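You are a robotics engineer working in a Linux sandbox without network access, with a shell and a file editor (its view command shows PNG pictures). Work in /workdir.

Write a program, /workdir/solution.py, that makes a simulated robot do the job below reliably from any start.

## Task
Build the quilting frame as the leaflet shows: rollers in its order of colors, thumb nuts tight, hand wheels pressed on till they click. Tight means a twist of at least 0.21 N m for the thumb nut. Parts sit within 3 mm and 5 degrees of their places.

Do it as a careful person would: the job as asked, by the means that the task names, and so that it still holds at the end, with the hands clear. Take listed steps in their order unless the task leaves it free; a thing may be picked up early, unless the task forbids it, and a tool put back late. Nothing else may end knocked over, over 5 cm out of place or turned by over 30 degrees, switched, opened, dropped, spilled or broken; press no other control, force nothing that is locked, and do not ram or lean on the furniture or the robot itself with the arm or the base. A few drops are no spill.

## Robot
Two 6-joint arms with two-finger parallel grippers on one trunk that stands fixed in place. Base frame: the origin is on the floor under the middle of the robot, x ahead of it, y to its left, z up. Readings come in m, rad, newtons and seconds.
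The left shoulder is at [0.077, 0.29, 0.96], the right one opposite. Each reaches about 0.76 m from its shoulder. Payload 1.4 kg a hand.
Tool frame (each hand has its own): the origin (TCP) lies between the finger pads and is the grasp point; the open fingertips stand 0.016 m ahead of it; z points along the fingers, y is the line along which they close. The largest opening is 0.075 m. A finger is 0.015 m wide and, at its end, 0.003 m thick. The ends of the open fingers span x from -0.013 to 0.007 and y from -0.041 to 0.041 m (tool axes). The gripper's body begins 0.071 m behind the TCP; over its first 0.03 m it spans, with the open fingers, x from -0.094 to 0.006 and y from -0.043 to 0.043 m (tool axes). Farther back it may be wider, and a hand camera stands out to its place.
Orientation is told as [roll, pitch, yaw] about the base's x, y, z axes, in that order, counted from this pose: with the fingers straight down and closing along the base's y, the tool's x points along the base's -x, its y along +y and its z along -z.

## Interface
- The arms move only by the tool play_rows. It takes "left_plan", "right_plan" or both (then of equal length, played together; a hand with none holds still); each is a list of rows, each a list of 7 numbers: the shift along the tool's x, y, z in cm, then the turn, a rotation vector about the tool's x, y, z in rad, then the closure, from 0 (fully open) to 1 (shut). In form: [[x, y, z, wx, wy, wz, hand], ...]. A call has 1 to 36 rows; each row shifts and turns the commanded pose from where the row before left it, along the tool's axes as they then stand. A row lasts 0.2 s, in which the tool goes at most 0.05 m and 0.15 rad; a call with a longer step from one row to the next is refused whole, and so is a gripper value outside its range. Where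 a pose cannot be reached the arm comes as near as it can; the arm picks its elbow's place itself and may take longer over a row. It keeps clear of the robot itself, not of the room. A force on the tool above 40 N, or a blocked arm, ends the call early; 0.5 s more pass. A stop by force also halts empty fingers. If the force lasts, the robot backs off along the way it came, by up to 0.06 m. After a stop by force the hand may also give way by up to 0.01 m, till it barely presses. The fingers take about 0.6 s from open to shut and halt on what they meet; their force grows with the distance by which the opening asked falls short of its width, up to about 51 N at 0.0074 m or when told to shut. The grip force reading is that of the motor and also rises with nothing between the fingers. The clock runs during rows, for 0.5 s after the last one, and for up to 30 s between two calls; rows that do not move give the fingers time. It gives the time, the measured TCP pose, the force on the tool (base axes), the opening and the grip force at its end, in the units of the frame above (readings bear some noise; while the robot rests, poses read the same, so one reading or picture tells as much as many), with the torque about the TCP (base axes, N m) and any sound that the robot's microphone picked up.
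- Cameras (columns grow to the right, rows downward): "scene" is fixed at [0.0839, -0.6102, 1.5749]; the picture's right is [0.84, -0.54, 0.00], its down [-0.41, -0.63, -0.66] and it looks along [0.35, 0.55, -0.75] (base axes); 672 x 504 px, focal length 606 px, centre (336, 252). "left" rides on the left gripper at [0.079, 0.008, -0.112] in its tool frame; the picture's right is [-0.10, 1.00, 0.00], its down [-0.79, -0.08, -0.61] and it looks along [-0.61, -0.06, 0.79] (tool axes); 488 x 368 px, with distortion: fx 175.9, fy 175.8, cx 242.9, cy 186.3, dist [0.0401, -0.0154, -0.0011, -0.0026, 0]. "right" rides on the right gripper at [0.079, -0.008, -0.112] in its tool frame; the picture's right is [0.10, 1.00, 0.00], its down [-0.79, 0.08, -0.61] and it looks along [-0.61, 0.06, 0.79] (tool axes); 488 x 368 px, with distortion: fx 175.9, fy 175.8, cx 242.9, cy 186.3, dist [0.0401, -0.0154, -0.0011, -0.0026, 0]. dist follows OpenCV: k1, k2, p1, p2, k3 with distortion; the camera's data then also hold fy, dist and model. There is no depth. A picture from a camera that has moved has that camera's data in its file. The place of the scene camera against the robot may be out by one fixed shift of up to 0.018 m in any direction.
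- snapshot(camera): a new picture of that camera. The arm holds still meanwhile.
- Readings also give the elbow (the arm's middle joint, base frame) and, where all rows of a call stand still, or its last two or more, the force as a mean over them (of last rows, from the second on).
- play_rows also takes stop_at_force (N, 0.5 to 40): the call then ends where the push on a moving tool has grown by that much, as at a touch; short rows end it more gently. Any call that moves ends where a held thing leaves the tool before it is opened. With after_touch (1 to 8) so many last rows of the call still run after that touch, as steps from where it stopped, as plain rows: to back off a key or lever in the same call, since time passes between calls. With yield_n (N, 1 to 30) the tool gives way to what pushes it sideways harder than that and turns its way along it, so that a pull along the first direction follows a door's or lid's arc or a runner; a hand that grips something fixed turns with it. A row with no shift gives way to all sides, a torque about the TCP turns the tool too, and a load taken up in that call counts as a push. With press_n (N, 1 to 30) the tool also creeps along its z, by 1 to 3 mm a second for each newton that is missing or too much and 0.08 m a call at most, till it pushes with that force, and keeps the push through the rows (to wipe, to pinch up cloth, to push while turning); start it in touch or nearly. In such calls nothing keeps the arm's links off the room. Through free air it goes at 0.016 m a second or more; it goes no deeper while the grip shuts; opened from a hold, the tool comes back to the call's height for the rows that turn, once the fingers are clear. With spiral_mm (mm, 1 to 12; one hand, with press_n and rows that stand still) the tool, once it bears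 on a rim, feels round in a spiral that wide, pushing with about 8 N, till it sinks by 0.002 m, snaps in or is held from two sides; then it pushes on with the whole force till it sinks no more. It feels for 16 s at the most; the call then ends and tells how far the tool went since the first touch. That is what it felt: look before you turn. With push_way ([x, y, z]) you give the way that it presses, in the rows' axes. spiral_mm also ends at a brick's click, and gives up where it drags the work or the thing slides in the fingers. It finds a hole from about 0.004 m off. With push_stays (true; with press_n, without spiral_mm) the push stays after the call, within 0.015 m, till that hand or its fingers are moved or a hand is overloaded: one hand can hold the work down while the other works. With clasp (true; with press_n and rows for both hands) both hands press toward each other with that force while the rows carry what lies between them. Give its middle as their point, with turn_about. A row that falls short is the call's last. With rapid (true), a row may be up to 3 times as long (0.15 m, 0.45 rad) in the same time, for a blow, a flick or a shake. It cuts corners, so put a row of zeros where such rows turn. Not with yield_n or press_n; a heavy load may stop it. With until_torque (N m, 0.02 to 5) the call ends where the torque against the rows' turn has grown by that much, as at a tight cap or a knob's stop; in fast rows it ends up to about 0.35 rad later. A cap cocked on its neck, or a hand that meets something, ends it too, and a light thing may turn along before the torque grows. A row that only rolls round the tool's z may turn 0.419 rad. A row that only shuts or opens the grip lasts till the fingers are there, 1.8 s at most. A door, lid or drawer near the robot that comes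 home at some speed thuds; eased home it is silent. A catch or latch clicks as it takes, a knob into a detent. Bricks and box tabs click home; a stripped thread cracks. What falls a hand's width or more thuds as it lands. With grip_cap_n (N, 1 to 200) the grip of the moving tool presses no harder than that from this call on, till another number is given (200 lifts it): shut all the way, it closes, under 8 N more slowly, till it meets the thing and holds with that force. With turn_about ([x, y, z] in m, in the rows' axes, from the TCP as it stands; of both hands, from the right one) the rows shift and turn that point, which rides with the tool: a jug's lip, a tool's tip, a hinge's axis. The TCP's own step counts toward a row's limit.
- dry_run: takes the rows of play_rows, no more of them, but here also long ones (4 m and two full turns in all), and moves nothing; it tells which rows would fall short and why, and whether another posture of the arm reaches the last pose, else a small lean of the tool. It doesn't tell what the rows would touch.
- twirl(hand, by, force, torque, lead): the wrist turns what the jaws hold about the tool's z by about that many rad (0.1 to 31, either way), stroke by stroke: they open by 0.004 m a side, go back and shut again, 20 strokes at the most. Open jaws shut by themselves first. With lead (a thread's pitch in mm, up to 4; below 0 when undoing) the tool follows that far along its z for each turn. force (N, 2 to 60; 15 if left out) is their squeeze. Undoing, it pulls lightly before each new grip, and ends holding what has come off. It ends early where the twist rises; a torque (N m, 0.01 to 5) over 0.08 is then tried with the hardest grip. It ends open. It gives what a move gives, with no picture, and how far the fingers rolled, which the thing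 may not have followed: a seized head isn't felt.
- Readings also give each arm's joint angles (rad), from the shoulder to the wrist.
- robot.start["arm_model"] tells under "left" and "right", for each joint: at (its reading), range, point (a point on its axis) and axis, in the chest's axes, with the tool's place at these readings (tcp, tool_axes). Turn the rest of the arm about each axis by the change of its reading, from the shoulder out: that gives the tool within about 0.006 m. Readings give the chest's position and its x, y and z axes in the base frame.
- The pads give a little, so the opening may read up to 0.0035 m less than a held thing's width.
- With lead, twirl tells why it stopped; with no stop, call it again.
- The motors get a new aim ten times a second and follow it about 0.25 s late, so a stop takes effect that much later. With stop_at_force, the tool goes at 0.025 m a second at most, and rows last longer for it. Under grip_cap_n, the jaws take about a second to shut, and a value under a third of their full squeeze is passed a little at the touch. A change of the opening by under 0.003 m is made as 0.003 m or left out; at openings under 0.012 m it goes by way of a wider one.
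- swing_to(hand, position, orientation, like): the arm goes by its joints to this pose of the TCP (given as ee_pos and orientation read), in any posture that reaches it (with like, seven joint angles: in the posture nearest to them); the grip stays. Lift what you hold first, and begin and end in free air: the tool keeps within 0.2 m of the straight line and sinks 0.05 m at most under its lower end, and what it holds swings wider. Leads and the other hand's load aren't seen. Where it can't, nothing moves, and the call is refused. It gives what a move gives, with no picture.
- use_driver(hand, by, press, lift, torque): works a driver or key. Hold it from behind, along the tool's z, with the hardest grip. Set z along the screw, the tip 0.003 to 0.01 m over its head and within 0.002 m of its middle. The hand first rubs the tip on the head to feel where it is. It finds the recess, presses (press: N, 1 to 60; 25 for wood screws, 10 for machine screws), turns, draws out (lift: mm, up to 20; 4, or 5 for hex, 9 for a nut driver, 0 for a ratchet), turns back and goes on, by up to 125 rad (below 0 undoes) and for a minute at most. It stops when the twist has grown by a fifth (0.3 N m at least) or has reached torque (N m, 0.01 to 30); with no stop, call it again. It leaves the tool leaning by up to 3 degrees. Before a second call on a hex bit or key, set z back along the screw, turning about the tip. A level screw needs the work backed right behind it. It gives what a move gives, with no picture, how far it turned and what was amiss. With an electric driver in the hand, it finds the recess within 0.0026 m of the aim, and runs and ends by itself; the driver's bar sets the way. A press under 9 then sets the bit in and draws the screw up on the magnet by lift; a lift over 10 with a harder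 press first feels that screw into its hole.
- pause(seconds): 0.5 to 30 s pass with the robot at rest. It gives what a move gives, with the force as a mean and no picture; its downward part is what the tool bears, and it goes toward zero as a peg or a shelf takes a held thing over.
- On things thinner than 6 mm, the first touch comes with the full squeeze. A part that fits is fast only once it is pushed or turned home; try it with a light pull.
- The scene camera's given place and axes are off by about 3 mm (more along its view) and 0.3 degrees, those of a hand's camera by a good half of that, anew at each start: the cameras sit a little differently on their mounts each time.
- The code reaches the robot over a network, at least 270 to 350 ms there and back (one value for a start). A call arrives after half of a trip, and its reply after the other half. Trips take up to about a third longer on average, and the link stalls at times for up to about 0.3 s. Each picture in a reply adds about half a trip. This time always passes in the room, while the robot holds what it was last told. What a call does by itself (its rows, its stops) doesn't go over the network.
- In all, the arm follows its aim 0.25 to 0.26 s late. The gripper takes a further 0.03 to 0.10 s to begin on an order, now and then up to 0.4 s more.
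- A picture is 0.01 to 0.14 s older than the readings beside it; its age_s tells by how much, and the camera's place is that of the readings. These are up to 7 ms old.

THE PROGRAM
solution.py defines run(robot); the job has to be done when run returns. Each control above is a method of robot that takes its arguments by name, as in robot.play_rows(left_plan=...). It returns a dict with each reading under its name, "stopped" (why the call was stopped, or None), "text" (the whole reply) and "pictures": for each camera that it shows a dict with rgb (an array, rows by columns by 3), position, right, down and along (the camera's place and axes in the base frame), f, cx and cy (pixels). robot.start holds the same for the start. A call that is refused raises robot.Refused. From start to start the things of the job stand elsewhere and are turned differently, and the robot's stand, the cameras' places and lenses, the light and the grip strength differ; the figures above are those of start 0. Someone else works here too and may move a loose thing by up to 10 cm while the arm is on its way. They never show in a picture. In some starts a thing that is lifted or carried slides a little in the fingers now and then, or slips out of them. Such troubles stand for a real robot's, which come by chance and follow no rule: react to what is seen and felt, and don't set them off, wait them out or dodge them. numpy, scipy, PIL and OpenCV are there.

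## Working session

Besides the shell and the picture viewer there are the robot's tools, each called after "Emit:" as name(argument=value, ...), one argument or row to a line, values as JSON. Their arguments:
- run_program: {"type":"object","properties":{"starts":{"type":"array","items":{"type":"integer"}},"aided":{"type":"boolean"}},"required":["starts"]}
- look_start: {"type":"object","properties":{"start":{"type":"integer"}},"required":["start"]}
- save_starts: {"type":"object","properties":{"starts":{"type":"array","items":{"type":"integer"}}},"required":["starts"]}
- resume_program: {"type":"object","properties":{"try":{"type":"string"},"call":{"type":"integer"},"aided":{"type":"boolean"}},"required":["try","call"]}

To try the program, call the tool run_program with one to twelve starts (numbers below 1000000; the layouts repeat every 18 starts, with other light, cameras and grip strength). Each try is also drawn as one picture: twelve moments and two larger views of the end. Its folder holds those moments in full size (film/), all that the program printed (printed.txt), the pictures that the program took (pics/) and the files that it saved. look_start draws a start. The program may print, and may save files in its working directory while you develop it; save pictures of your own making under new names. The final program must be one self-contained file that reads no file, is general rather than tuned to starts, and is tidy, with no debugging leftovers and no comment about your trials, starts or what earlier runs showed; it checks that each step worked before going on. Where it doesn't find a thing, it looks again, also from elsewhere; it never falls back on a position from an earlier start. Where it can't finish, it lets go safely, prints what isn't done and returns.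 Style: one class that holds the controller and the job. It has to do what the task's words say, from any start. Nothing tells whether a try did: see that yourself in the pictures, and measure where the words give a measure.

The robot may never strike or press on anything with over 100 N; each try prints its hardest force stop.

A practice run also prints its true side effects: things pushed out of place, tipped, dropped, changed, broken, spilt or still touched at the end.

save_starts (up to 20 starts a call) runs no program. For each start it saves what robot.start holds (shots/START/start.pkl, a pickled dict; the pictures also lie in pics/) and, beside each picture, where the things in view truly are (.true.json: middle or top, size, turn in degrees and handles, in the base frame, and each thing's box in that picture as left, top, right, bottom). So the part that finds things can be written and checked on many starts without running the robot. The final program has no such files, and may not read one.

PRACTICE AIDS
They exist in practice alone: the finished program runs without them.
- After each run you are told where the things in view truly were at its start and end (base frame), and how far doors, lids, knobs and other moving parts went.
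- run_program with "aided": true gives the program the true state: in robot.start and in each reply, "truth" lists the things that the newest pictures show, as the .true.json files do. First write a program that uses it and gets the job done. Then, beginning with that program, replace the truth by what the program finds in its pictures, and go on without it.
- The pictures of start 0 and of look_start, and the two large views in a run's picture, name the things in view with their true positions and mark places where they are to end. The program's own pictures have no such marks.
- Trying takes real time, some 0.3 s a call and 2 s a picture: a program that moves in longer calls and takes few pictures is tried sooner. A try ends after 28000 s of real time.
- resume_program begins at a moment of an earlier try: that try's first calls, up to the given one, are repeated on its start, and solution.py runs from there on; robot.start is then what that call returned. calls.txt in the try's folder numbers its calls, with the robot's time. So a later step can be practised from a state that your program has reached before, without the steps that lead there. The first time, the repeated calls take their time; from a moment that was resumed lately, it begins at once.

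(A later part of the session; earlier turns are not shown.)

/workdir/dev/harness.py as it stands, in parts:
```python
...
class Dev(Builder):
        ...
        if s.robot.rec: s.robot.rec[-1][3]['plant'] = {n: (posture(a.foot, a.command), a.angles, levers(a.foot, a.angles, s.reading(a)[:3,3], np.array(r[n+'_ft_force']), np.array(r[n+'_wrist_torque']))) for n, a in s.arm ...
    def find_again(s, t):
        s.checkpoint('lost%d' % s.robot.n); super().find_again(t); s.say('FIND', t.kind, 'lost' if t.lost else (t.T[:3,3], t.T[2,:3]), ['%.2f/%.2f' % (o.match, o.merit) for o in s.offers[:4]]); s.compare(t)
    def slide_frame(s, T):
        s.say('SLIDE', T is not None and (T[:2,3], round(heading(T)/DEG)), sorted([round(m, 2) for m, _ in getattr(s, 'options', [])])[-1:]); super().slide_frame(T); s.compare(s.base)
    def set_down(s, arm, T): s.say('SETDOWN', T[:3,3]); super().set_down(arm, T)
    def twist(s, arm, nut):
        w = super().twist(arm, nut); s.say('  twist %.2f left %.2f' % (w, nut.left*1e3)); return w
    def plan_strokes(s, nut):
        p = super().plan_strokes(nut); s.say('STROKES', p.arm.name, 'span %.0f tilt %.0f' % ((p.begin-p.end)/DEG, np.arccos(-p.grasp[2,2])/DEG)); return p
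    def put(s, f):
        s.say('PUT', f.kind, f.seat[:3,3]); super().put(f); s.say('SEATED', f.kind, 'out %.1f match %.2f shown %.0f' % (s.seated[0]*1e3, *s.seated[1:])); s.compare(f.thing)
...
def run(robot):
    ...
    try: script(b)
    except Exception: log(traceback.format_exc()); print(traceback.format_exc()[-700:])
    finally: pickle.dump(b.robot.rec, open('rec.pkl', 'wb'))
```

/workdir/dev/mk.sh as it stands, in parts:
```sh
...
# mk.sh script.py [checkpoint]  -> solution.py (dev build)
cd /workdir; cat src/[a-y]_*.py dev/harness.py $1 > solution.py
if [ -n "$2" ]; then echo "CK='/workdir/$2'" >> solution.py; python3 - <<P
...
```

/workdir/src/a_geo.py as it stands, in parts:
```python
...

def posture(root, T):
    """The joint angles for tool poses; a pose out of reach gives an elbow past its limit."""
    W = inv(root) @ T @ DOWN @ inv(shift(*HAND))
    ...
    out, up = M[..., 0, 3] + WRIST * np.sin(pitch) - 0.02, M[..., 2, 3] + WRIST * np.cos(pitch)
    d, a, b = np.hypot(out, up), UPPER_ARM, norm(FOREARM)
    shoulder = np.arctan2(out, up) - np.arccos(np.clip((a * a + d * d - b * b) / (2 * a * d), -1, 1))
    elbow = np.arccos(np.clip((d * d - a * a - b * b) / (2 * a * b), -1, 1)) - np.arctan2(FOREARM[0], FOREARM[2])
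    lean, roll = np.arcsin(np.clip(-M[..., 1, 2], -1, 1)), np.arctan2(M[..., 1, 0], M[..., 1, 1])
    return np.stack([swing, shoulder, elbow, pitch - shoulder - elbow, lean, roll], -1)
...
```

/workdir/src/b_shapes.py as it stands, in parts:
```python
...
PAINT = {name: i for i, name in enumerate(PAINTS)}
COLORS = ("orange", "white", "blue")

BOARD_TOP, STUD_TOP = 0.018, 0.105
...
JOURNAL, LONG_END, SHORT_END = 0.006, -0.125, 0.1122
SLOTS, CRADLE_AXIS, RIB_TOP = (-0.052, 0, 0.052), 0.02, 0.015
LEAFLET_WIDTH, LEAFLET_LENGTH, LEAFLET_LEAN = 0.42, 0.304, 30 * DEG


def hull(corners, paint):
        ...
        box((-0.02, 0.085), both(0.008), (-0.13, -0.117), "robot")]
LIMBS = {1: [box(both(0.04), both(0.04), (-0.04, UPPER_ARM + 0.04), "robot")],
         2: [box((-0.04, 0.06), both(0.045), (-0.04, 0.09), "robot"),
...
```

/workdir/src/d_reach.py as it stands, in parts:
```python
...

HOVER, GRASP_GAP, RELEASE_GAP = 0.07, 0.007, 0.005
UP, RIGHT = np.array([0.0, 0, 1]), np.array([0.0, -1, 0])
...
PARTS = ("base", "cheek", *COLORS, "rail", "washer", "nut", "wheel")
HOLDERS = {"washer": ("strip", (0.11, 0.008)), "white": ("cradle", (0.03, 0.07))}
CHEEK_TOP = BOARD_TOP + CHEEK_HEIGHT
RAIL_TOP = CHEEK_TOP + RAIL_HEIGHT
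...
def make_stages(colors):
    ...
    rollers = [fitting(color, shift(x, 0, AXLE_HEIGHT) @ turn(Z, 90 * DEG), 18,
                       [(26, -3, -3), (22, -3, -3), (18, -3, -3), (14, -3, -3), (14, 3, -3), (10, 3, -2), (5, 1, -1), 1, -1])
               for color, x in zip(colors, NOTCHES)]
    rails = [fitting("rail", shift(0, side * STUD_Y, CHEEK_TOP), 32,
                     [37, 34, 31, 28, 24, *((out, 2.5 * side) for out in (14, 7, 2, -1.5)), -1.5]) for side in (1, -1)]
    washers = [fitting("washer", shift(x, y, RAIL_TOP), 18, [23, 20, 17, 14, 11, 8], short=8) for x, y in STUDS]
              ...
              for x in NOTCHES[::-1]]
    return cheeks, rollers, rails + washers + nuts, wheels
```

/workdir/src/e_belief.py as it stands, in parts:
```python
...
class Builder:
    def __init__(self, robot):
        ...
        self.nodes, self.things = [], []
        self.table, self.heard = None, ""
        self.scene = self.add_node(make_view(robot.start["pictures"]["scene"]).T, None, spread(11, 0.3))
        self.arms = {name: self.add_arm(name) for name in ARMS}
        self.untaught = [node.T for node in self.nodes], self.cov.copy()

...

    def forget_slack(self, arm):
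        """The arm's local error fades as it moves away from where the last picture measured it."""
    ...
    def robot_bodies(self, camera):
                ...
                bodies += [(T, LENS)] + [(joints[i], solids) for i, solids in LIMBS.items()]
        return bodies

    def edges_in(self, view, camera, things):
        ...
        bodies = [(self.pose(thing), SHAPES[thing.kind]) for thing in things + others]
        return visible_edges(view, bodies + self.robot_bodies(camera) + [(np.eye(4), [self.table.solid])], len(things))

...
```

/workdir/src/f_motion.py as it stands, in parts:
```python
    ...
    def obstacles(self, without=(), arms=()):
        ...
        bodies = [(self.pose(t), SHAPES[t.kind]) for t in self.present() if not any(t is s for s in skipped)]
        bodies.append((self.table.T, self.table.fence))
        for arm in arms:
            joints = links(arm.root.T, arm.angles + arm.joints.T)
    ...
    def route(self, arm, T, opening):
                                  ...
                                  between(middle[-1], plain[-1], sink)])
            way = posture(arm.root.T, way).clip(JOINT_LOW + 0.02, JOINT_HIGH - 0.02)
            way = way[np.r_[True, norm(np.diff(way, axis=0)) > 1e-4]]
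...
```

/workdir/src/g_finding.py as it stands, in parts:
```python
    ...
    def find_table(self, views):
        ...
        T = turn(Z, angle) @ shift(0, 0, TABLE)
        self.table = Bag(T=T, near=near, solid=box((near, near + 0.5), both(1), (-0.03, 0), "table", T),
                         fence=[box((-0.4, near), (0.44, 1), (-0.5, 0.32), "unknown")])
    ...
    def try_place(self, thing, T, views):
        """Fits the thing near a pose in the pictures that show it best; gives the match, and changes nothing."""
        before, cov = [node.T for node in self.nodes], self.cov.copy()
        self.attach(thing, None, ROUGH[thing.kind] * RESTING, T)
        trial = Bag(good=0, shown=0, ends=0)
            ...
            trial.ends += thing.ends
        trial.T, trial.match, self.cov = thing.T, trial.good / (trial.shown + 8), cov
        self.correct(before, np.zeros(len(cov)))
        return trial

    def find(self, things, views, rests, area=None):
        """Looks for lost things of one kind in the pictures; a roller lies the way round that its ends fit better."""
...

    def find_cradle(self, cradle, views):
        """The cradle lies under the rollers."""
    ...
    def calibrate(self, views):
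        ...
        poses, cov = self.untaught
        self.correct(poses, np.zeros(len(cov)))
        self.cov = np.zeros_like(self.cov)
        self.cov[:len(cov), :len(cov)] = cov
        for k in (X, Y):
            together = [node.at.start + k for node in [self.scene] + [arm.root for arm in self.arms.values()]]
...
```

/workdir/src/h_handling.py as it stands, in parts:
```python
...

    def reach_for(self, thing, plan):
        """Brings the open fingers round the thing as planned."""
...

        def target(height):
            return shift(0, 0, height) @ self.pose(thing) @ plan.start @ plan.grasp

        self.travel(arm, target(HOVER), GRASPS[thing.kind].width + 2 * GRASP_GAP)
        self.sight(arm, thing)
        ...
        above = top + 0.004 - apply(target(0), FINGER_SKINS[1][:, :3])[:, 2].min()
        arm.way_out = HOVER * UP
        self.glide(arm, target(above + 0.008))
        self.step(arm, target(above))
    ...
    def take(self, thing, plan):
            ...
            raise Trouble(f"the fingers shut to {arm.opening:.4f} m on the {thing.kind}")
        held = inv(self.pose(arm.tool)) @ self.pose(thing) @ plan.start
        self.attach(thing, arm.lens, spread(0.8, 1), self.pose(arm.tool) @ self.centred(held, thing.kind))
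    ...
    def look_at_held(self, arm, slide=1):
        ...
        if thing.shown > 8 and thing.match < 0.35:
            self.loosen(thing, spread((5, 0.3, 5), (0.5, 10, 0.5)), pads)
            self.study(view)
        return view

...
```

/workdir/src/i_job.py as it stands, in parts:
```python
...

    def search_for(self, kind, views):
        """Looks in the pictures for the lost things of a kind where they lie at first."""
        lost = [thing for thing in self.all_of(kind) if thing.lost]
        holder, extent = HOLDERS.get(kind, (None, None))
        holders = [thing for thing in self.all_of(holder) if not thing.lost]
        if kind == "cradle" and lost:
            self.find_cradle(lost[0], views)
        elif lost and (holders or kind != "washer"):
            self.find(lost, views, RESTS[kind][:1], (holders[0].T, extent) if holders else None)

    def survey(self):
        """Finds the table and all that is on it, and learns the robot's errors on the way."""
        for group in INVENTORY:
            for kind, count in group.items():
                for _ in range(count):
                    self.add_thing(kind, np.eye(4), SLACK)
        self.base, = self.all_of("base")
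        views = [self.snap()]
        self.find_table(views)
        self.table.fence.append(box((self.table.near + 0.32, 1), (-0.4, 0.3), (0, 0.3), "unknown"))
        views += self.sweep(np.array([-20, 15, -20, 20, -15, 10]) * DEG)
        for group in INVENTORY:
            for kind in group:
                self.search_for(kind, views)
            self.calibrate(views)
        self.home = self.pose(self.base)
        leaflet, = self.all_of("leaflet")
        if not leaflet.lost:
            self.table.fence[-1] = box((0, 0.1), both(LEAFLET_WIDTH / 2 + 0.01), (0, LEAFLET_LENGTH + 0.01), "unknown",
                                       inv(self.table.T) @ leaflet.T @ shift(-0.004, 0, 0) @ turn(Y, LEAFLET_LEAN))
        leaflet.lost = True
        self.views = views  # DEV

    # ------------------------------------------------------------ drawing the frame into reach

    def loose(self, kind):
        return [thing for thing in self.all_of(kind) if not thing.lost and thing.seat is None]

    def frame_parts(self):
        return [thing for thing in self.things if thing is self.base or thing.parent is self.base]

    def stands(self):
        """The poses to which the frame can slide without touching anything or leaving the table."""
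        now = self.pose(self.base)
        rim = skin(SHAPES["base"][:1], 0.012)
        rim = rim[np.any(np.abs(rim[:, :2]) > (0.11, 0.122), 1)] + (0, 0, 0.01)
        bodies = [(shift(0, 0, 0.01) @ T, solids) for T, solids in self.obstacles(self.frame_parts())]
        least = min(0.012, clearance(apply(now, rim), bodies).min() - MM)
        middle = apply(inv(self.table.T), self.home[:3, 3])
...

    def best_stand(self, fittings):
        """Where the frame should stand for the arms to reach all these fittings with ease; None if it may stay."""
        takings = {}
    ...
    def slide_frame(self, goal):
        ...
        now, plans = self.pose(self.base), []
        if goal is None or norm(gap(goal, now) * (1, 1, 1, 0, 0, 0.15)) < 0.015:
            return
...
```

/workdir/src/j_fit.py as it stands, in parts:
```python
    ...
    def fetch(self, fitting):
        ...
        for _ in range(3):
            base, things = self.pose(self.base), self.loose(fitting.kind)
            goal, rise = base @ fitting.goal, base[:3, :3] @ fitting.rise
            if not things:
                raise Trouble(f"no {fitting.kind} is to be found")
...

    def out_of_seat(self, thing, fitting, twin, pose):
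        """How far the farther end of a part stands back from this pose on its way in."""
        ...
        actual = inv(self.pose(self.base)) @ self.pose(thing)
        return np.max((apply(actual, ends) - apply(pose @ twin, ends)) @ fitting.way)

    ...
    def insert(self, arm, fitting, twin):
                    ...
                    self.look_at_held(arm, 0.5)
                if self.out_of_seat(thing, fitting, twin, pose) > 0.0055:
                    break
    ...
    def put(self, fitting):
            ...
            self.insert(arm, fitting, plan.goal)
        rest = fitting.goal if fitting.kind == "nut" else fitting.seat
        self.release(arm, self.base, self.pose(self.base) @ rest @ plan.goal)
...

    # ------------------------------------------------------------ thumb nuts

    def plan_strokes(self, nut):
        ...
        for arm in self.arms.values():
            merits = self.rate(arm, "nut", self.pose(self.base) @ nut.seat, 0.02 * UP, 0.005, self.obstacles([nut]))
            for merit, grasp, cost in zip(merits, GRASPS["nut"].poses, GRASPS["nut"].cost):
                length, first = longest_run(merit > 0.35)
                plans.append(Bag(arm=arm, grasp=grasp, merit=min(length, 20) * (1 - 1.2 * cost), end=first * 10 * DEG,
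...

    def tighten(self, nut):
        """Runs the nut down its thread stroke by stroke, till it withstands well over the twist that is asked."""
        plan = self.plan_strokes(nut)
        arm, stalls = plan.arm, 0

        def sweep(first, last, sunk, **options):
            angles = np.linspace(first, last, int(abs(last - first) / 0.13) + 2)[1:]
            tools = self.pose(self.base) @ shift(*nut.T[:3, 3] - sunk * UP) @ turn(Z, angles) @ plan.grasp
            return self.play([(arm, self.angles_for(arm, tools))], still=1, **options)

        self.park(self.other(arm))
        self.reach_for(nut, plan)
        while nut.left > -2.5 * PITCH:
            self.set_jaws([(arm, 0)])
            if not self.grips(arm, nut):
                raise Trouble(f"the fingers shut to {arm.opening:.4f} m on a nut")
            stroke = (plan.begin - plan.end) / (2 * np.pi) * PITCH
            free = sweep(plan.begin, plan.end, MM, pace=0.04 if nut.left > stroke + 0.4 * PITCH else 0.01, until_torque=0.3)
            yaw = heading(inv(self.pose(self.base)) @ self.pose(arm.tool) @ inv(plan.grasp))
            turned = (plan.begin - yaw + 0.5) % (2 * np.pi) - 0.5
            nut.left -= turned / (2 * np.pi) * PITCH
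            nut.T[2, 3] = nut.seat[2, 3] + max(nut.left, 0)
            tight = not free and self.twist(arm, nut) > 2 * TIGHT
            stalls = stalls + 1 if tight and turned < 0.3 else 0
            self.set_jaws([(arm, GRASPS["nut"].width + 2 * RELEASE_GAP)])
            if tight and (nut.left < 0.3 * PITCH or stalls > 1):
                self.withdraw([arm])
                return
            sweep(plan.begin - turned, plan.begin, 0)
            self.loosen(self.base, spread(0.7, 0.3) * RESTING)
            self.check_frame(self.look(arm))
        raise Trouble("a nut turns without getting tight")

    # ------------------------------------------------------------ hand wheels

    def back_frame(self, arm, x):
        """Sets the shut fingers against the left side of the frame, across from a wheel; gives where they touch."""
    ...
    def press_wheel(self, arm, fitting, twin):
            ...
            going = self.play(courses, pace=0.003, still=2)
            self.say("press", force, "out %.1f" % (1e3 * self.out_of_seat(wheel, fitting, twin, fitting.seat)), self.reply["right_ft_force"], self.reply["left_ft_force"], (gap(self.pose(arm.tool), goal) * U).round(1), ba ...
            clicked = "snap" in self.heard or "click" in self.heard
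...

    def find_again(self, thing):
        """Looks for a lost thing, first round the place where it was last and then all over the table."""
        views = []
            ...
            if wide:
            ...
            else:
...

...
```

```bash
cd /workdir && grep -E "look (1?[0-9]|2[01]) " runs/023_start1/log.txt | tail -8 | sed -E 's/ jump \[[^]]*\]//' | cut -c1-200; python3 dev/tr.py 023_start1 washer,strip 17 20 21 | cut -c1-120; python3 dev/ov.py 023_start1 2 0 0 976 736 0.7 17 20 
```

```text
[16 t=37 w=69] look 11 left ba9/476 le6/186 or9/98 bl9/111 ch9/92 ch8/63 ra9/42 cr9/151 wh8/117 st9/32 wh9/46 wh10/32 wh9/14 nu8/15
[16 t=37 w=70] look 6 right ba9/326 le3/125 or6/99 bl8/60 ch9/182 ch8/157 ra9/70 ra9/129 cr6/47 wh9/66 st7/17 wh9/24 wh9/13 nu9/22 nu7/47 wa8/6 wa8/6
[16 t=37 w=71] look 13 left ba9/291 le4/195 or9/94 bl9/100 ch9/63 ch7/54 ra9/15 cr8/196 wh8/108 st8/72 wh9/47 wh10/21 wh8/19 nu9/8 nu6/16 wa9/33 wa8/25
[16 t=37 w=73] look 16 scene ba8/194 le8/397 ch8/94 ch5/85 ra9/48 ra9/77 cr5/5 st5/154 wh9/21 wh9/29 nu8/17 nu8/15 nu9/16 nu9/16 wa9/29 wa9/25 wa9/32
[16 t=37 w=73] look 1 scene ba8/131 le8/351 or6/57 bl9/79 ra9/8 ra9/26 cr6/91 wh7/81 st6/166 wh9/34 wh9/33 wh9/29 nu8/16 nu6/12 wa9/30 wa9/25 wa9/32
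[16 t=37 w=74] look 4 right ba7/104 le6/224 ch8/118 ch9/154 ra10/104 ra9/77 nu9/16 nu8/25 nu6/27 nu8/33
[16 t=37 w=75] look 15 left ba5/23 le7/158 or9/108 bl9/129 cr7/90 wh8/120 st8/132 wh8/37 wh9/13 wh8/44 wa8/20 wa6/14 wa7/26
[19 t=74 w=91] look 19 right ba8/281 or8/52 bl9/15 ch7/107 ch8/159 ra10/21 ra9/118 nu9/12
17 {'name': 'washer', 'centre': [0.431, 0.463, 0.756], 'size': [0.022, 0.022, 0.002], 'yaw': -6.0, 'tilt': 0, 'foot_top_
17 {'name': 'washer', 'centre': [0.484, 0.457, 0.756], 'size': [0.022, 0.022, 0.002], 'yaw': -6.0, 'tilt': 0, 'foot_top_
17 {'name': 'washer', 'centre': [0.538, 0.451, 0.756], 'size': [0.022, 0.022, 0.002], 'yaw': -6.0, 'tilt': 0, 'foot_top_
17 {'name': 'washer', 'centre': [0.592, 0.445, 0.756], 'size': [0.022, 0.022, 0.002], 'yaw': -6.0, 'tilt': 0, 'foot_top_
20 {'name': 'washer', 'centre': [0.431, 0.463, 0.756], 'size': [0.022, 0.022, 0.002], 'yaw': -6.0, 'tilt': 0, 'foot_top_
20 {'name': 'washer', 'centre': [0.484, 0.457, 0.756], 'size': [0.022, 0.022, 0.002], 'yaw': -6.0, 'tilt': 0, 'foot_top_
20 {'name': 'washer', 'centre': [0.538, 0.451, 0.756], 'size': [0.022, 0.022, 0.002], 'yaw': -6.0, 'tilt': 0, 'foot_top_
20 {'name': 'washer', 'centre': [0.592, 0.445, 0.756], 'size': [0.022, 0.022, 0.002], 'yaw': -6.0, 'tilt': 0, 'foot_top_
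21 {'name': 'washer', 'centre': [0.431, 0.463, 0.756], 'size': [0.022, 0.022, 0.002], 'yaw': -6.0, 'tilt': 0, 'foot_top_
21 {'name': 'washer', 'centre': [0.484, 0.457, 0.756], 'size': [0.022, 0.022, 0.002], 'yaw': -6.0, 'tilt': 0, 'foot_top_
21 {'name': 'washer', 'centre': [0.538, 0.451, 0.756], 'size': [0.022, 0.022, 0.002], 'yaw': -6.0, 'tilt': 0, 'foot_top_
21 {'name': 'washer', 'centre': [0.592, 0.445, 0.756], 'size': [0.022, 0.022, 0.002], 'yaw': -6.0, 'tilt': 0, 'foot_top_[ WARN:0@0.008] global loadsave.cpp:275 findDecoder imread_('runs/023_start1/o0017.jpg'): can't open/read file: check file path/integrity
Traceback (most recent call last):
  File "/workdir/dev/ov.py", line 9, in <module>
    im=cv2.resize(im[y:y+h,x:x+w],(int(w*s),int(h*s)),interpolation=cv2.INTER_CUBIC);cv2.putText(im,n,(4,16),0,.55,(0,255,255),1);ims.append(im)
                  ~~^^^^^^^^^^^^^
TypeError: 'NoneType' object is not subscriptable
```

View /workdir/v/a.png

```text
The path /workdir/v/a.png does not exist. Please provide a valid path.
```

```bash
cd /workdir && python3 dev/ov.py 023_start1 2 0 0 976 736 0.7 13 15 && cp v/a.png v/b.png && python3 dev/ov.py 023_start1 1 100 100 700 400 1.0 16 && python3 -c "
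import cv2,numpy as np
a=cv2.imread('v/b.png');b=cv2.imread('v/a.png');b=np.pad(b,((0,0),(0,a.shape[1]-b.shape[1]),(0,0)));cv2.imwrite('v/a.png',np.vstack([a,b]))"
```

```text
(no output)
```

View /workdir/v/a.png

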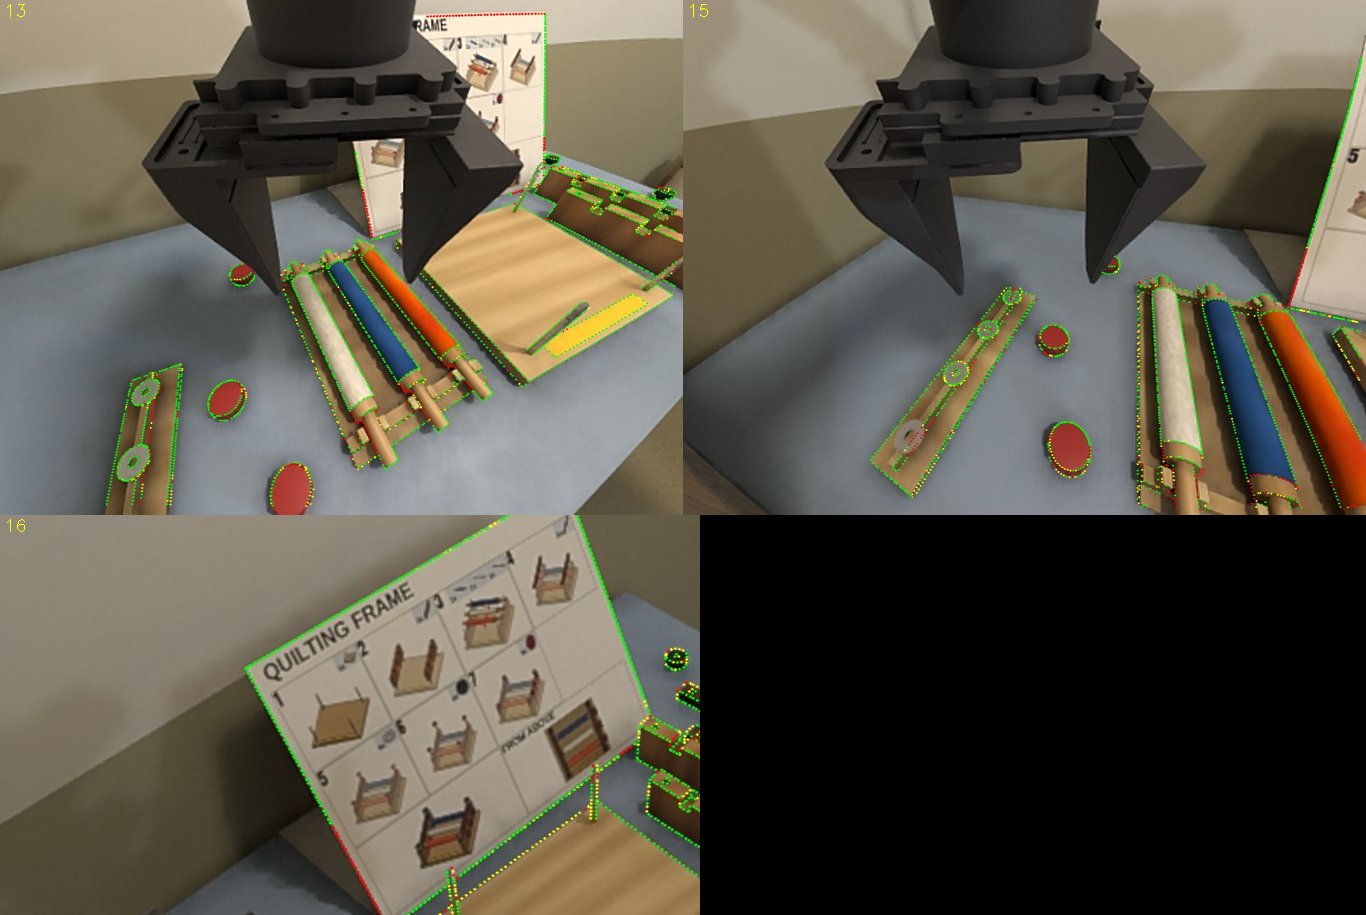

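```bash
cd /workdir && cat > dev/q4.py <<'E'
exec(open('/workdir/dev/off.py').read())
b=load('runs/023_start5/ck_k11.pkl'); Dev.say=lambda s,*a:print(*a)
f=b.stages[2][6]; nut=b.loose('nut')[0]; b.attach(nut,b.base,SLACK,b.pose(b.base)@f.goal); nut.seat=f.seat
for f in b.stages[2][6:]:
  nut.T=f.goal; nut.seat=f.seat
  p=b.plan_strokes(nut); a=p.arm
  for h in (0,.02,.04,.07):
    T=shift(0,0,h)@b.pose(nut)@p.start@p.grasp; q=posture(a.root.T,T)
    print(h,q,'%.2f'%comfort(q),room(a.root.T,q[None],.04,b.obstacles([nut]),extra=.008),room(a.root.T,q[None],.04,b.obstacles([nut])[-1:],extra=.008))
E
python3 dev/q4.py
```

```text
STROKES left span 110 tilt 50
0 [-0.546  1.133 -0.807 -0.801  0.741  0.905] 0.95 [0.731] [1.212]
0.02 [-0.546  1.127 -0.876 -0.727  0.741  0.905] 0.75 [1.212] [1.212]
0.04 [-0.545  1.137 -0.974 -0.639  0.741  0.904] 0.47 [1.212] [1.212]
0.07 [-0.545  1.255 -1.331 -0.401  0.741  0.904] -0.54 [1.212] [1.212]
STROKES right span 130 tilt 35
0 [ 0.222  0.998 -0.694 -0.543  0.57   1.128] 1.28 [0.731] [1.212]
0.02 [ 0.221  0.996 -0.769 -0.465  0.57   1.129] 1.06 [1.212] [1.212]
0.04 [ 0.221  1.006 -0.868 -0.377  0.57   1.129] 0.78 [1.212] [1.212]
0.07 [ 0.221  1.076 -1.125 -0.19   0.57   1.129] 0.04 [1.212] [1.212]
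STROKES left span 230 tilt 0
0 [-0.397  0.599  0.012 -0.593 -0.008  1.996] 0.42 [0.731] [1.212]
0.02 [-0.396  0.575 -0.033 -0.524 -0.008  1.996] 0.42 [1.212] [1.212]
0.04 [-0.396  0.555 -0.084 -0.453 -0.008  1.995] 0.43 [1.212] [1.212]
0.07 [-0.396  0.536 -0.175 -0.342 -0.008  1.995] 0.43 [1.212] [1.212]
STROKES right span 240 tilt 0
0 [ 0.667  0.445  0.216 -0.655  0.009  1.978] 0.54 [0.731] [1.212]
0.02 [ 0.667  0.417  0.171 -0.582  0.009  1.979] 0.54 [1.212] [1.212]
0.04 [ 0.666  0.394  0.121 -0.509  0.009  1.979] 0.53 [1.212] [1.212]
0.07 [ 0.666  0.37   0.033 -0.397  0.009  1.98 ] 0.53 [1.212] [1.212]
```

```bash
cd /workdir && cp -r src src_ctx5 && cat > /tmp/e.py <<'E'
exec(open('/workdir/dev/ed.py').read())
sub('src/a_geo.py',
('''def posture(root, T):
    """The joint angles for tool poses; a pose out of reach gives an elbow past its limit."""''',
'''def posture(root, T, straightest=-np.pi):
    """The joint angles for tool poses; a pose out of reach gives an elbow past its limit, or the straightest asked."""'''),
('''    d, a, b = np.hypot(out, up), UPPER_ARM, norm(FOREARM)
    shoulder = np.arctan2(out, up) - np.arccos(np.clip((a * a + d * d - b * b) / (2 * a * d), -1, 1))
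    elbow = np.arccos(np.clip((d * d - a * a - b * b) / (2 * a * b), -1, 1)) - np.arctan2(FOREARM[0], FOREARM[2])
''','''    d, a, b, crook = np.hypot(out, up), UPPER_ARM, norm(FOREARM), np.arctan2(FOREARM[0], FOREARM[2])
    elbow = np.maximum(np.arccos(np.clip((d * d - a * a - b * b) / (2 * a * b), -1, 1)) - crook, straightest)
    shoulder = np.arctan2(out, up) - np.arctan2(b * np.sin(elbow + crook), a + b * np.cos(elbow + crook))
'''))
sub('src/b_shapes.py',
('''COLORS = ("orange", "white", "blue")
''','''INKS = {"orange": (-0.35, 0.77, 0.7), "white": (-0.09, 0.03, 0.09), "blue": (-0.42, -0.09, -0.27)}
COLORS = tuple(INKS)
'''),
('''SLOTS, CRADLE_AXIS, RIB_TOP = (-0.052, 0, 0.052), 0.02, 0.015
LEAFLET_WIDTH, LEAFLET_LENGTH, LEAFLET_LEAN = 0.42, 0.304, 30 * DEG
''','''SLOTS, CRADLE_AXIS, RIB_TOP = (-0.052, 0, 0.052), 0.02, 0.015
LEAFLET_WIDTH, LEAFLET_LENGTH, LEAFLET_LEAN = 0.42, 0.304, 30 * DEG
STRIPES, STRIPE_MIDDLE = np.array([0.031, 0.0487, 0.0665]), -0.1
'''),
('''LIMBS = {1:''','''TRUNK = [box((-0.2, 0.09), both(0.16), (0, 1.5), "robot")]
LIMBS = {1:'''))
sub('src/d_reach.py',
('''HOLDERS = {"washer": ("strip", (0.11, 0.008)), "white": ("cradle", (0.03, 0.07))}
''','''HOLDERS = {"washer": ("strip", (0.11, 0.008), [shift(x, 0, RIB_TOP) for x in (-0.081, -0.027, 0.027, 0.081)]),
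           "white": ("cradle", (0.03, 0.07), [shift(0, y, CRADLE_AXIS) for y in SLOTS])}
'''),
("(10, 3, -2), (5, 1, -1), 1, -1])","(10, 3, -2), (5, 0, -1), (1, -1), (-1, -1)])"),
("(out, 2.5 * side) for out","(out, 4.5 * side) for out"),
("HOVER, GRASP_GAP, RELEASE_GAP = 0.07, 0.007, 0.005","HOVER, LOW_HOVER, GRASP_GAP, RELEASE_GAP = 0.07, 0.035, 0.007, 0.005"),
("    return cheeks, rollers, rails + washers + nuts, wheels","    return [cheeks, rollers, rails + washers + nuts, wheels]"))
sub('src/e_belief.py',
('''    def forget_slack(''','''    def remember(self):
        return [node.T for node in self.nodes], self.cov.copy()

    def restore(self, poses, cov):
        self.correct(poses, np.zeros(len(cov)))
        self.cov = cov

    def forget_slack('''),
("self.untaught = [node.T for node in self.nodes], self.cov.copy()","self.untaught = self.remember()"),
("[(np.eye(4), [self.table.solid])]","[(self.table.T, self.table.backdrop)]"),
("self.table, self.heard = None, \"\"","self.table = self.base = self.home = None\n        self.stages, self.heard = [], \"\""))
sub('src/f_motion.py',
('''        bodies.append((self.table.T, self.table.fence))
''','''        bodies += [(self.table.T, self.table.fence), (np.eye(4), TRUNK)]
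'''),
("way = posture(arm.root.T, way).clip(","way = posture(arm.root.T, way, min(start[2], end[2], -0.85)).clip("))
sub('src/g_finding.py',
('''solid=box((near, near + 0.5), both(1), (-0.03, 0), "table", T),''','''backdrop=[box((near, near + 0.5), both(1), (-0.03, 0), "table")],'''),
('''        before, cov = [node.T for node in self.nodes], self.cov.copy()
        self.attach(thing, None, ROUGH''','''        before = self.remember()
        self.attach(thing, None, ROUGH'''),
('''        trial.T, trial.match, self.cov = thing.T, trial.good / (trial.shown + 8), cov
        self.correct(before, np.zeros(len(cov)))
''','''        trial.T, trial.match = thing.T, trial.good / (trial.shown + 8)
        self.restore(*before)
'''),
('''        self.correct(poses, np.zeros(len(cov)))
        self.cov = np.zeros_like(self.cov)
        self.cov[:len(cov), :len(cov)] = cov
''','''        self.restore(poses, np.pad(cov, (0, len(self.cov) - len(cov))))
'''))
cut('src/g_finding.py','    def find(self','    def find_cradle','''    def find(self, things, views, rests, area=None, hints=()):
        """Looks for lost things of one kind in the pictures; a roller lies the way round that its ends fit better."""
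        kind = things[0].kind
        for view in views:
            self.prepare(view)
        offers, taken = [], [self.pose(thing) for thing in self.all_of(kind) if not thing.lost]
        proposals = [pair for rest in rests for pair in self.propose(kind, rest, views, len(things) + 1, area)]
        for merit, T in proposals + [(0.2, T) for T in hints]:
            twins = [T, T @ turn(Z, np.pi)] if kind in COLORS else [T]
            trials = sorted((self.try_place(things[0], twin, views) for twin in twins), key=lambda trial: -trial.ends)
            trials[0].merit = trials[0].match + 0.5 * merit
            offers.append(trials[0])
        offers.sort(key=lambda offer: -offer.merit)
        self.offers = offers  # DEV
        for offer in offers:
            lost = [thing for thing in things if thing.lost]
            apart = all(norm(apply(inv(T), offer.T[:3, 3]) / (SIZES[kind], 0.015, 1)) > 1 for T in taken)
            if lost and apart and offer.match > 0.38 and offer.merit > 0.58:
                self.attach(lost[0], None, 0.4 * ROUGH[kind] * RESTING, offer.T)
                lost[0].lost = False
                taken.append(offer.T)

''')
cut('src/h_handling.py','    def reach_for','        def target(height)','''    def reach_for(self, thing, plan, hover=HOVER):
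        """Brings the open fingers round the thing as planned."""
        arm = plan.arm

''')
sub('src/h_handling.py',
("self.travel(arm, target(HOVER), GRASPS","self.travel(arm, target(hover), GRASPS"),
("        arm.way_out = HOVER * UP\n        self.glide(arm, target(above","        arm.way_out = hover * UP\n        self.glide(arm, target(above"),
('''        held = inv(self.pose(arm.tool)) @''','''        if thing.parent is self.base:
            arm.way_out = max(HOVER, STUD_TOP + 0.02 - thing.T[2, 3]) * UP
        held = inv(self.pose(arm.tool)) @'''),
('''            self.loosen(thing, spread((5, 0.3, 5), (0.5, 10, 0.5)), pads)
            self.study(view)
''','''            before = self.remember()
            self.loosen(thing, spread((5, 0.3, 5), (0.5, 10, 0.5)), pads)
            self.study(view)
            if thing.match < 0.6:
                self.restore(*before)
'''))
cut('src/i_job.py','    def search_for','    # ------------------------------------------------------------ drawing','''    def search_for(self, kind, views):
        """Looks in the pictures for the lost things of a kind, in their holder if they have one."""
        lost = [thing for thing in self.all_of(kind) if thing.lost]
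        holder, extent, places = HOLDERS.get(kind, (None, None, ()))
        holders = [thing.T for thing in self.all_of(holder) if not thing.lost]
        if lost and kind == "cradle":
            self.find_cradle(lost[0], views)
        elif lost and holders:
            self.find(lost, views, RESTS[kind][:1], (holders[0], extent), [holders[0] @ T for T in places])
        elif lost and kind != "washer":
            self.find(lost, views, RESTS[kind][:1])

    def survey(self):
        """Finds the table and all that is on it, and learns the robot's errors on the way."""
        for group in INVENTORY:
            for kind, count in group.items():
                for _ in range(count):
                    self.add_thing(kind, np.eye(4), SLACK)
        (self.base,), (leaflet,) = self.all_of("base"), self.all_of("leaflet")
        views = [self.snap()]
        self.find_table(views)
        self.table.fence.append(box((self.table.near + 0.32, 1), (-0.4, 0.3), (0, 0.3), "unknown"))
        for yaws in ((-20, 15, -20, 20, -15, 10), (20, -20, 20, -15, 25, -20, 30), (0, -40, 40, -40, 0)):
            views += self.sweep(np.array(yaws) * DEG)
            for group in INVENTORY:
                for kind in group:
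                    self.search_for(kind, views)
                self.calibrate(views)
            if not any(thing.lost for thing in self.things):
                break
        if self.base.lost or leaflet.lost:
            raise Trouble("the base or the leaflet is not to be found")
        self.home = self.pose(self.base)
        sheet = inv(self.table.T) @ leaflet.T @ shift(-0.004, 0, 0) @ turn(Y, LEAFLET_LEAN)
        self.table.fence[-1] = box((0, 0.1), both(LEAFLET_WIDTH / 2 + 0.01), (0, LEAFLET_LENGTH + 0.01), "unknown", sheet)
        self.table.backdrop.append(self.table.fence[-1])
        leaflet.lost = True
        self.stages = make_stages(self.read_leaflet(leaflet.T, views))

    def read_leaflet(self, T, views):
        """The rollers' colors, from the tape on, as the leaflet's view from above shows them against its paper."""
        sheet, readings = T @ turn(Y, LEAFLET_LEAN - 90 * DEG), []
        for _ in range(4):
            for view, offset in itertools.product(views, np.arange(-8, 9, 2) * MM):
                pixels = plane_pixels(view, sheet, STRIPES + offset, STRIPE_MIDDLE + np.arange(-16, 80, 2) * MM)
                tones = cv2.remap(view.tone, pixels, None, cv2.INTER_LINEAR)
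                inks = np.median(tones[:, :17], 1) - np.median(tones[:, 34:], (0, 1))
                readings += [(norm(inks - [INKS[color] for color in order]).max(), order)
                             for order in itertools.permutations(COLORS)]
            self.say("LEAFLET", sorted(readings)[0], min(r for r in readings if r[1] != min(readings)[1]))  # DEV
            if min(readings)[0] < 0.25:
                return min(readings)[1]
            views = [self.study(self.view_of(apply(T, (-0.05, STRIPE_MIDDLE, 0)), distance=0.25))]
        raise Trouble("the leaflet cannot be read")

''')
sub('src/i_job.py',
('''    def best_stand(self, fittings):
        """Where the frame should stand for the arms to reach all these fittings with ease; None if it may stay."""''',
'''    def best_stand(self, fittings, favored):
        """Where the frame should stand for the arms to reach all these fittings with ease."""'''),
('''        now = self.pose(self.base)
        options = [(ease(T) - 0.1 - norm(gap(T, now) * (1, 1, 1, 0, 0, 0.2)), T) for T in self.stands()]
        self.options = options + [(ease(now), now)]  # DEV
        return max([(ease(now), None)] + options, key=lambda option: option[0])[1]
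''','''        options = [(ease(T) - 0.1 - norm(gap(T, favored) * (1, 1, 1, 0, 0, 0.2)), T) for T in self.stands()]
        self.options = options + [(ease(favored), favored)]  # DEV
        return max([(ease(favored), favored)] + options, key=lambda option: option[0])[1]
'''),
("if goal is None or norm(gap(goal, now)","if norm(gap(goal, now)"))
sub('src/j_fit.py',
('''            base, things = self.pose(self.base), self.loose(fitting.kind)
''','''            base, things = self.pose(self.base), self.loose(fitting.kind)
            things = [thing for thing in things if thing.parent is self.base] or things
'''))
cut('src/j_fit.py',"        rest = fitting.goal if","    # ------------------------------------------------------------ thumb",'''        rest = (fitting.goal if fitting.kind == "nut" else fitting.seat) @ plan.goal
        self.release(arm, self.base, self.pose(self.base) @ rest)
        thing.seat, thing.left, fitting.thing = fitting.seat, THREAD, thing
        arm.way_out = 0.05 * unit(arm.way_out)
        self.withdraw([arm])
        self.confirm(arm, fitting, rest)

    def confirm(self, arm, fitting, rest):
        """Makes sure that the part sits where it was let go, by a second look from elsewhere if the first leaves doubt."""
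        thing = fitting.thing
        for attempt in range(3):
            self.attach(thing, self.base, spread(1.5, 1.5), self.pose(self.base) @ rest)
            self.study(self.view_of(self.pose(thing)[:3, 3], distance=0.22) if attempt else self.snap(arm))
            out = self.out_of_seat(thing, fitting, rest)
            self.seated = out, thing.match, thing.shown  # DEV
            if thing.match > 0.22 and out < 0.003:
                self.attach(thing, self.base, spread(0.6, 0.3) * RESTING, self.pose(self.base) @ rest)
                return
        thing.seat, thing.lost, fitting.thing = None, thing.match <= 0.22, None
        raise Trouble(f"the {thing.kind} does not sit in its place")

''')
sub('src/j_fit.py',
("def out_of_seat(self, thing, fitting, twin, pose):","def out_of_seat(self, thing, fitting, pose):"),
("apply(pose @ twin, ends)","apply(pose, ends)"),
("self.out_of_seat(thing, fitting, twin, pose)","self.out_of_seat(thing, fitting, pose @ twin)"),
("self.out_of_seat(wheel, fitting, twin, fitting.seat)","self.out_of_seat(wheel, fitting, fitting.seat @ twin)"),
("@ nut.seat, 0.02 * UP, 0.005,","@ nut.seat, LOW_HOVER * UP, GRASP_GAP,"),
("longest_run(merit > 0.35)","longest_run(merit > 0.3)"))
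cut('src/j_fit.py',"    def twist(","    # ------------------------------------------------------------ hand wheels",'''    def tighten(self, nut):
        """Runs the nut down its thread stroke by stroke, till it twice withstands well over the twist that is asked."""
        plan = self.plan_strokes(nut)
        arm, stalls = plan.arm, 0
        self.park(self.other(arm))
        self.reach_for(nut, plan, LOW_HOVER)
        base = self.pose(self.base)

        def swing(first, last, sunk, **options):
            angles = np.linspace(first, last, int(abs(last - first) / 0.13) + 2)[1:]
            tools = base @ shift(*nut.T[:3, 3] - sunk * UP) @ turn(Z, angles) @ plan.grasp
            return self.play([(arm, self.angles_for(arm, tools))], still=1, **options)

        while stalls < 2:
            self.set_jaws([(arm, 0)])
            if not self.grips(arm, nut) or nut.left < -THREAD:
                self.loosen(self.base, spread(3, 1) * RESTING)
                raise Trouble("a nut does not follow the fingers")
            ahead = nut.left - (plan.begin - plan.end) / (2 * np.pi) * PITCH
            swing(plan.begin, plan.end, MM, pace=0.04 if ahead > 0.4 * PITCH else 0.01, until_torque=1.7 * TIGHT)
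            stalled = "torque" in (self.reply["stopped"] or "")
            turned = (plan.begin - heading(inv(base) @ self.pose(arm.tool) @ inv(plan.grasp)) + 0.5) % (2 * np.pi) - 0.5
            nut.left -= turned / (2 * np.pi) * PITCH
            nut.T[2, 3] = nut.seat[2, 3] + max(nut.left, 0)
            stalls = stalls + 1 if stalled and (turned < 0.5 or not stalls) else int(stalled)
            self.say("  stroke turned %.2f left %.2f" % (turned, nut.left * 1e3), stalled, self.reply[arm.name + "_wrist_torque"])  # DEV
            self.set_jaws([(arm, GRASPS["nut"].width + 2 * GRASP_GAP)])
            if stalls < 2:
                swing(plan.begin - turned, plan.begin, 0)
        self.withdraw([arm])
        self.loosen(self.base, spread(2, 0.7) * RESTING)
        self.check_frame(self.look(arm))
        if nut.left > 2 * PITCH:
            raise Trouble("a nut stops before it is down")

''')
cut('src/j_fit.py',"    def find_again","    def recover",'''    def find_again(self, thing):
        """Looks for a lost thing, first round the place where it was last and then all over the table."""
        views, last = [], self.pose(thing)[:3, 3]
        for wide in (last[2] < TABLE - 0.01, True, True):
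            if wide:
                fresh = self.sweep(self.rng.uniform(-0.5, 0.5, 6))
            else:
                fresh = [self.view_of(np.r_[last[:2], TABLE], yaw) for yaw in (-0.5, 0.5)]
                for arm in self.arms.values():
                    self.park(arm)
                fresh.append(self.snap())
            views += [self.study(view) for view in fresh]
            self.find([thing], views, RESTS[thing.kind])
            if thing.lost:
                self.search_for(thing.kind, views)
            if not thing.lost:
                return

''')
cut('src/j_fit.py',"    def arrange",None,'''    def arrange(self, stage):
        """Slides the frame to where the stage is easy; the last stage is done at its first place if may be."""
        self.slide_frame(self.best_stand(stage, self.home if stage is self.stages[-1] else self.pose(self.base)))

    def install(self, fitting):
        if fitting.thing is None:
            self.put(fitting)
        if fitting.kind == "nut":
            self.tighten(fitting.thing)
        fitting.done = True

    def clear_hands(self):
        self.free_hands()
        for arm in self.arms.values():
            self.park(arm)

    def assemble(self):
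        if not self.stages:
            self.survey()
        for stage in self.stages:
            if stage is not self.stages[0] and not any(fitting.done for fitting in stage):
                self.persist(self.arrange, stage)
            for fitting in stage:
                if not fitting.done:
                    self.persist(self.install, fitting)

    def build(self):
        """Does the job, leaves the hands clear whatever comes of it, and tells what is not done."""
        for part in (self.assemble, self.clear_hands):
            try:
                if part == self.assemble or self.table:
                    part()
            except (Trouble, self.robot.Refused) as trouble:
                print(f"Giving up: {trouble}.")
        missing = [fitting.kind for stage in self.stages for fitting in stage if not fitting.done]
        if self.stages and not missing:
            print("The quilting frame is built.")
        else:
            print(f"Not done: {', '.join(missing) or 'all of the frame'}.")
''')
cut('dev/harness.py',"    def twist(","    def plan_strokes","")
sub('dev/harness.py',
("    def put(s, f):","""    def install(s, f):
        super().install(f); s.checkpoint('k%d' % sum(g.done for st in s.stages for g in st))
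    def survey(s):
        super().survey(); s.say('lost', [t.kind for t in s.things if t.lost]); s.checkpoint('survey')
    def put(s, f):"""),
("T is not None and (T[:2,3]","(T[:2,3]"),
("        return b\n    return Dev","        vars(b.table).setdefault('backdrop', [box((b.table.near, b.table.near + 0.5), both(1), (-0.03, 0), 'table'), b.table.fence[-1]]); b.stages = list(b.stages)\n        return b\n    return Dev"),
("print(traceback.format_exc()[-700:])","print(traceback.format_exc()[-500:])"))
E
python3 /tmp/e.py && echo 'def script(b): b.build()' > dev/x0.py && dev/mk.sh dev/x0.py runs/023_start5/ck_k11.pkl
```

```text
call 415
```

```bash
cd /workdir && python3 - <<'E'
exec(open('/workdir/dev/ed.py').read())
sub('src/j_fit.py',
("stalls = stalls + 1 if stalled and (turned < 0.5 or not stalls) else int(stalled)","stalls = stalls + 1 if stalled and turned < 0.7 else int(stalled)"),
("        arm, stalls = plan.arm, 0\n","        arm, stalls, nut.left = plan.arm, 0, max(nut.left, 0)\n"))
E
dev/mk.sh dev/x0.py
```

```text
(no output)
```

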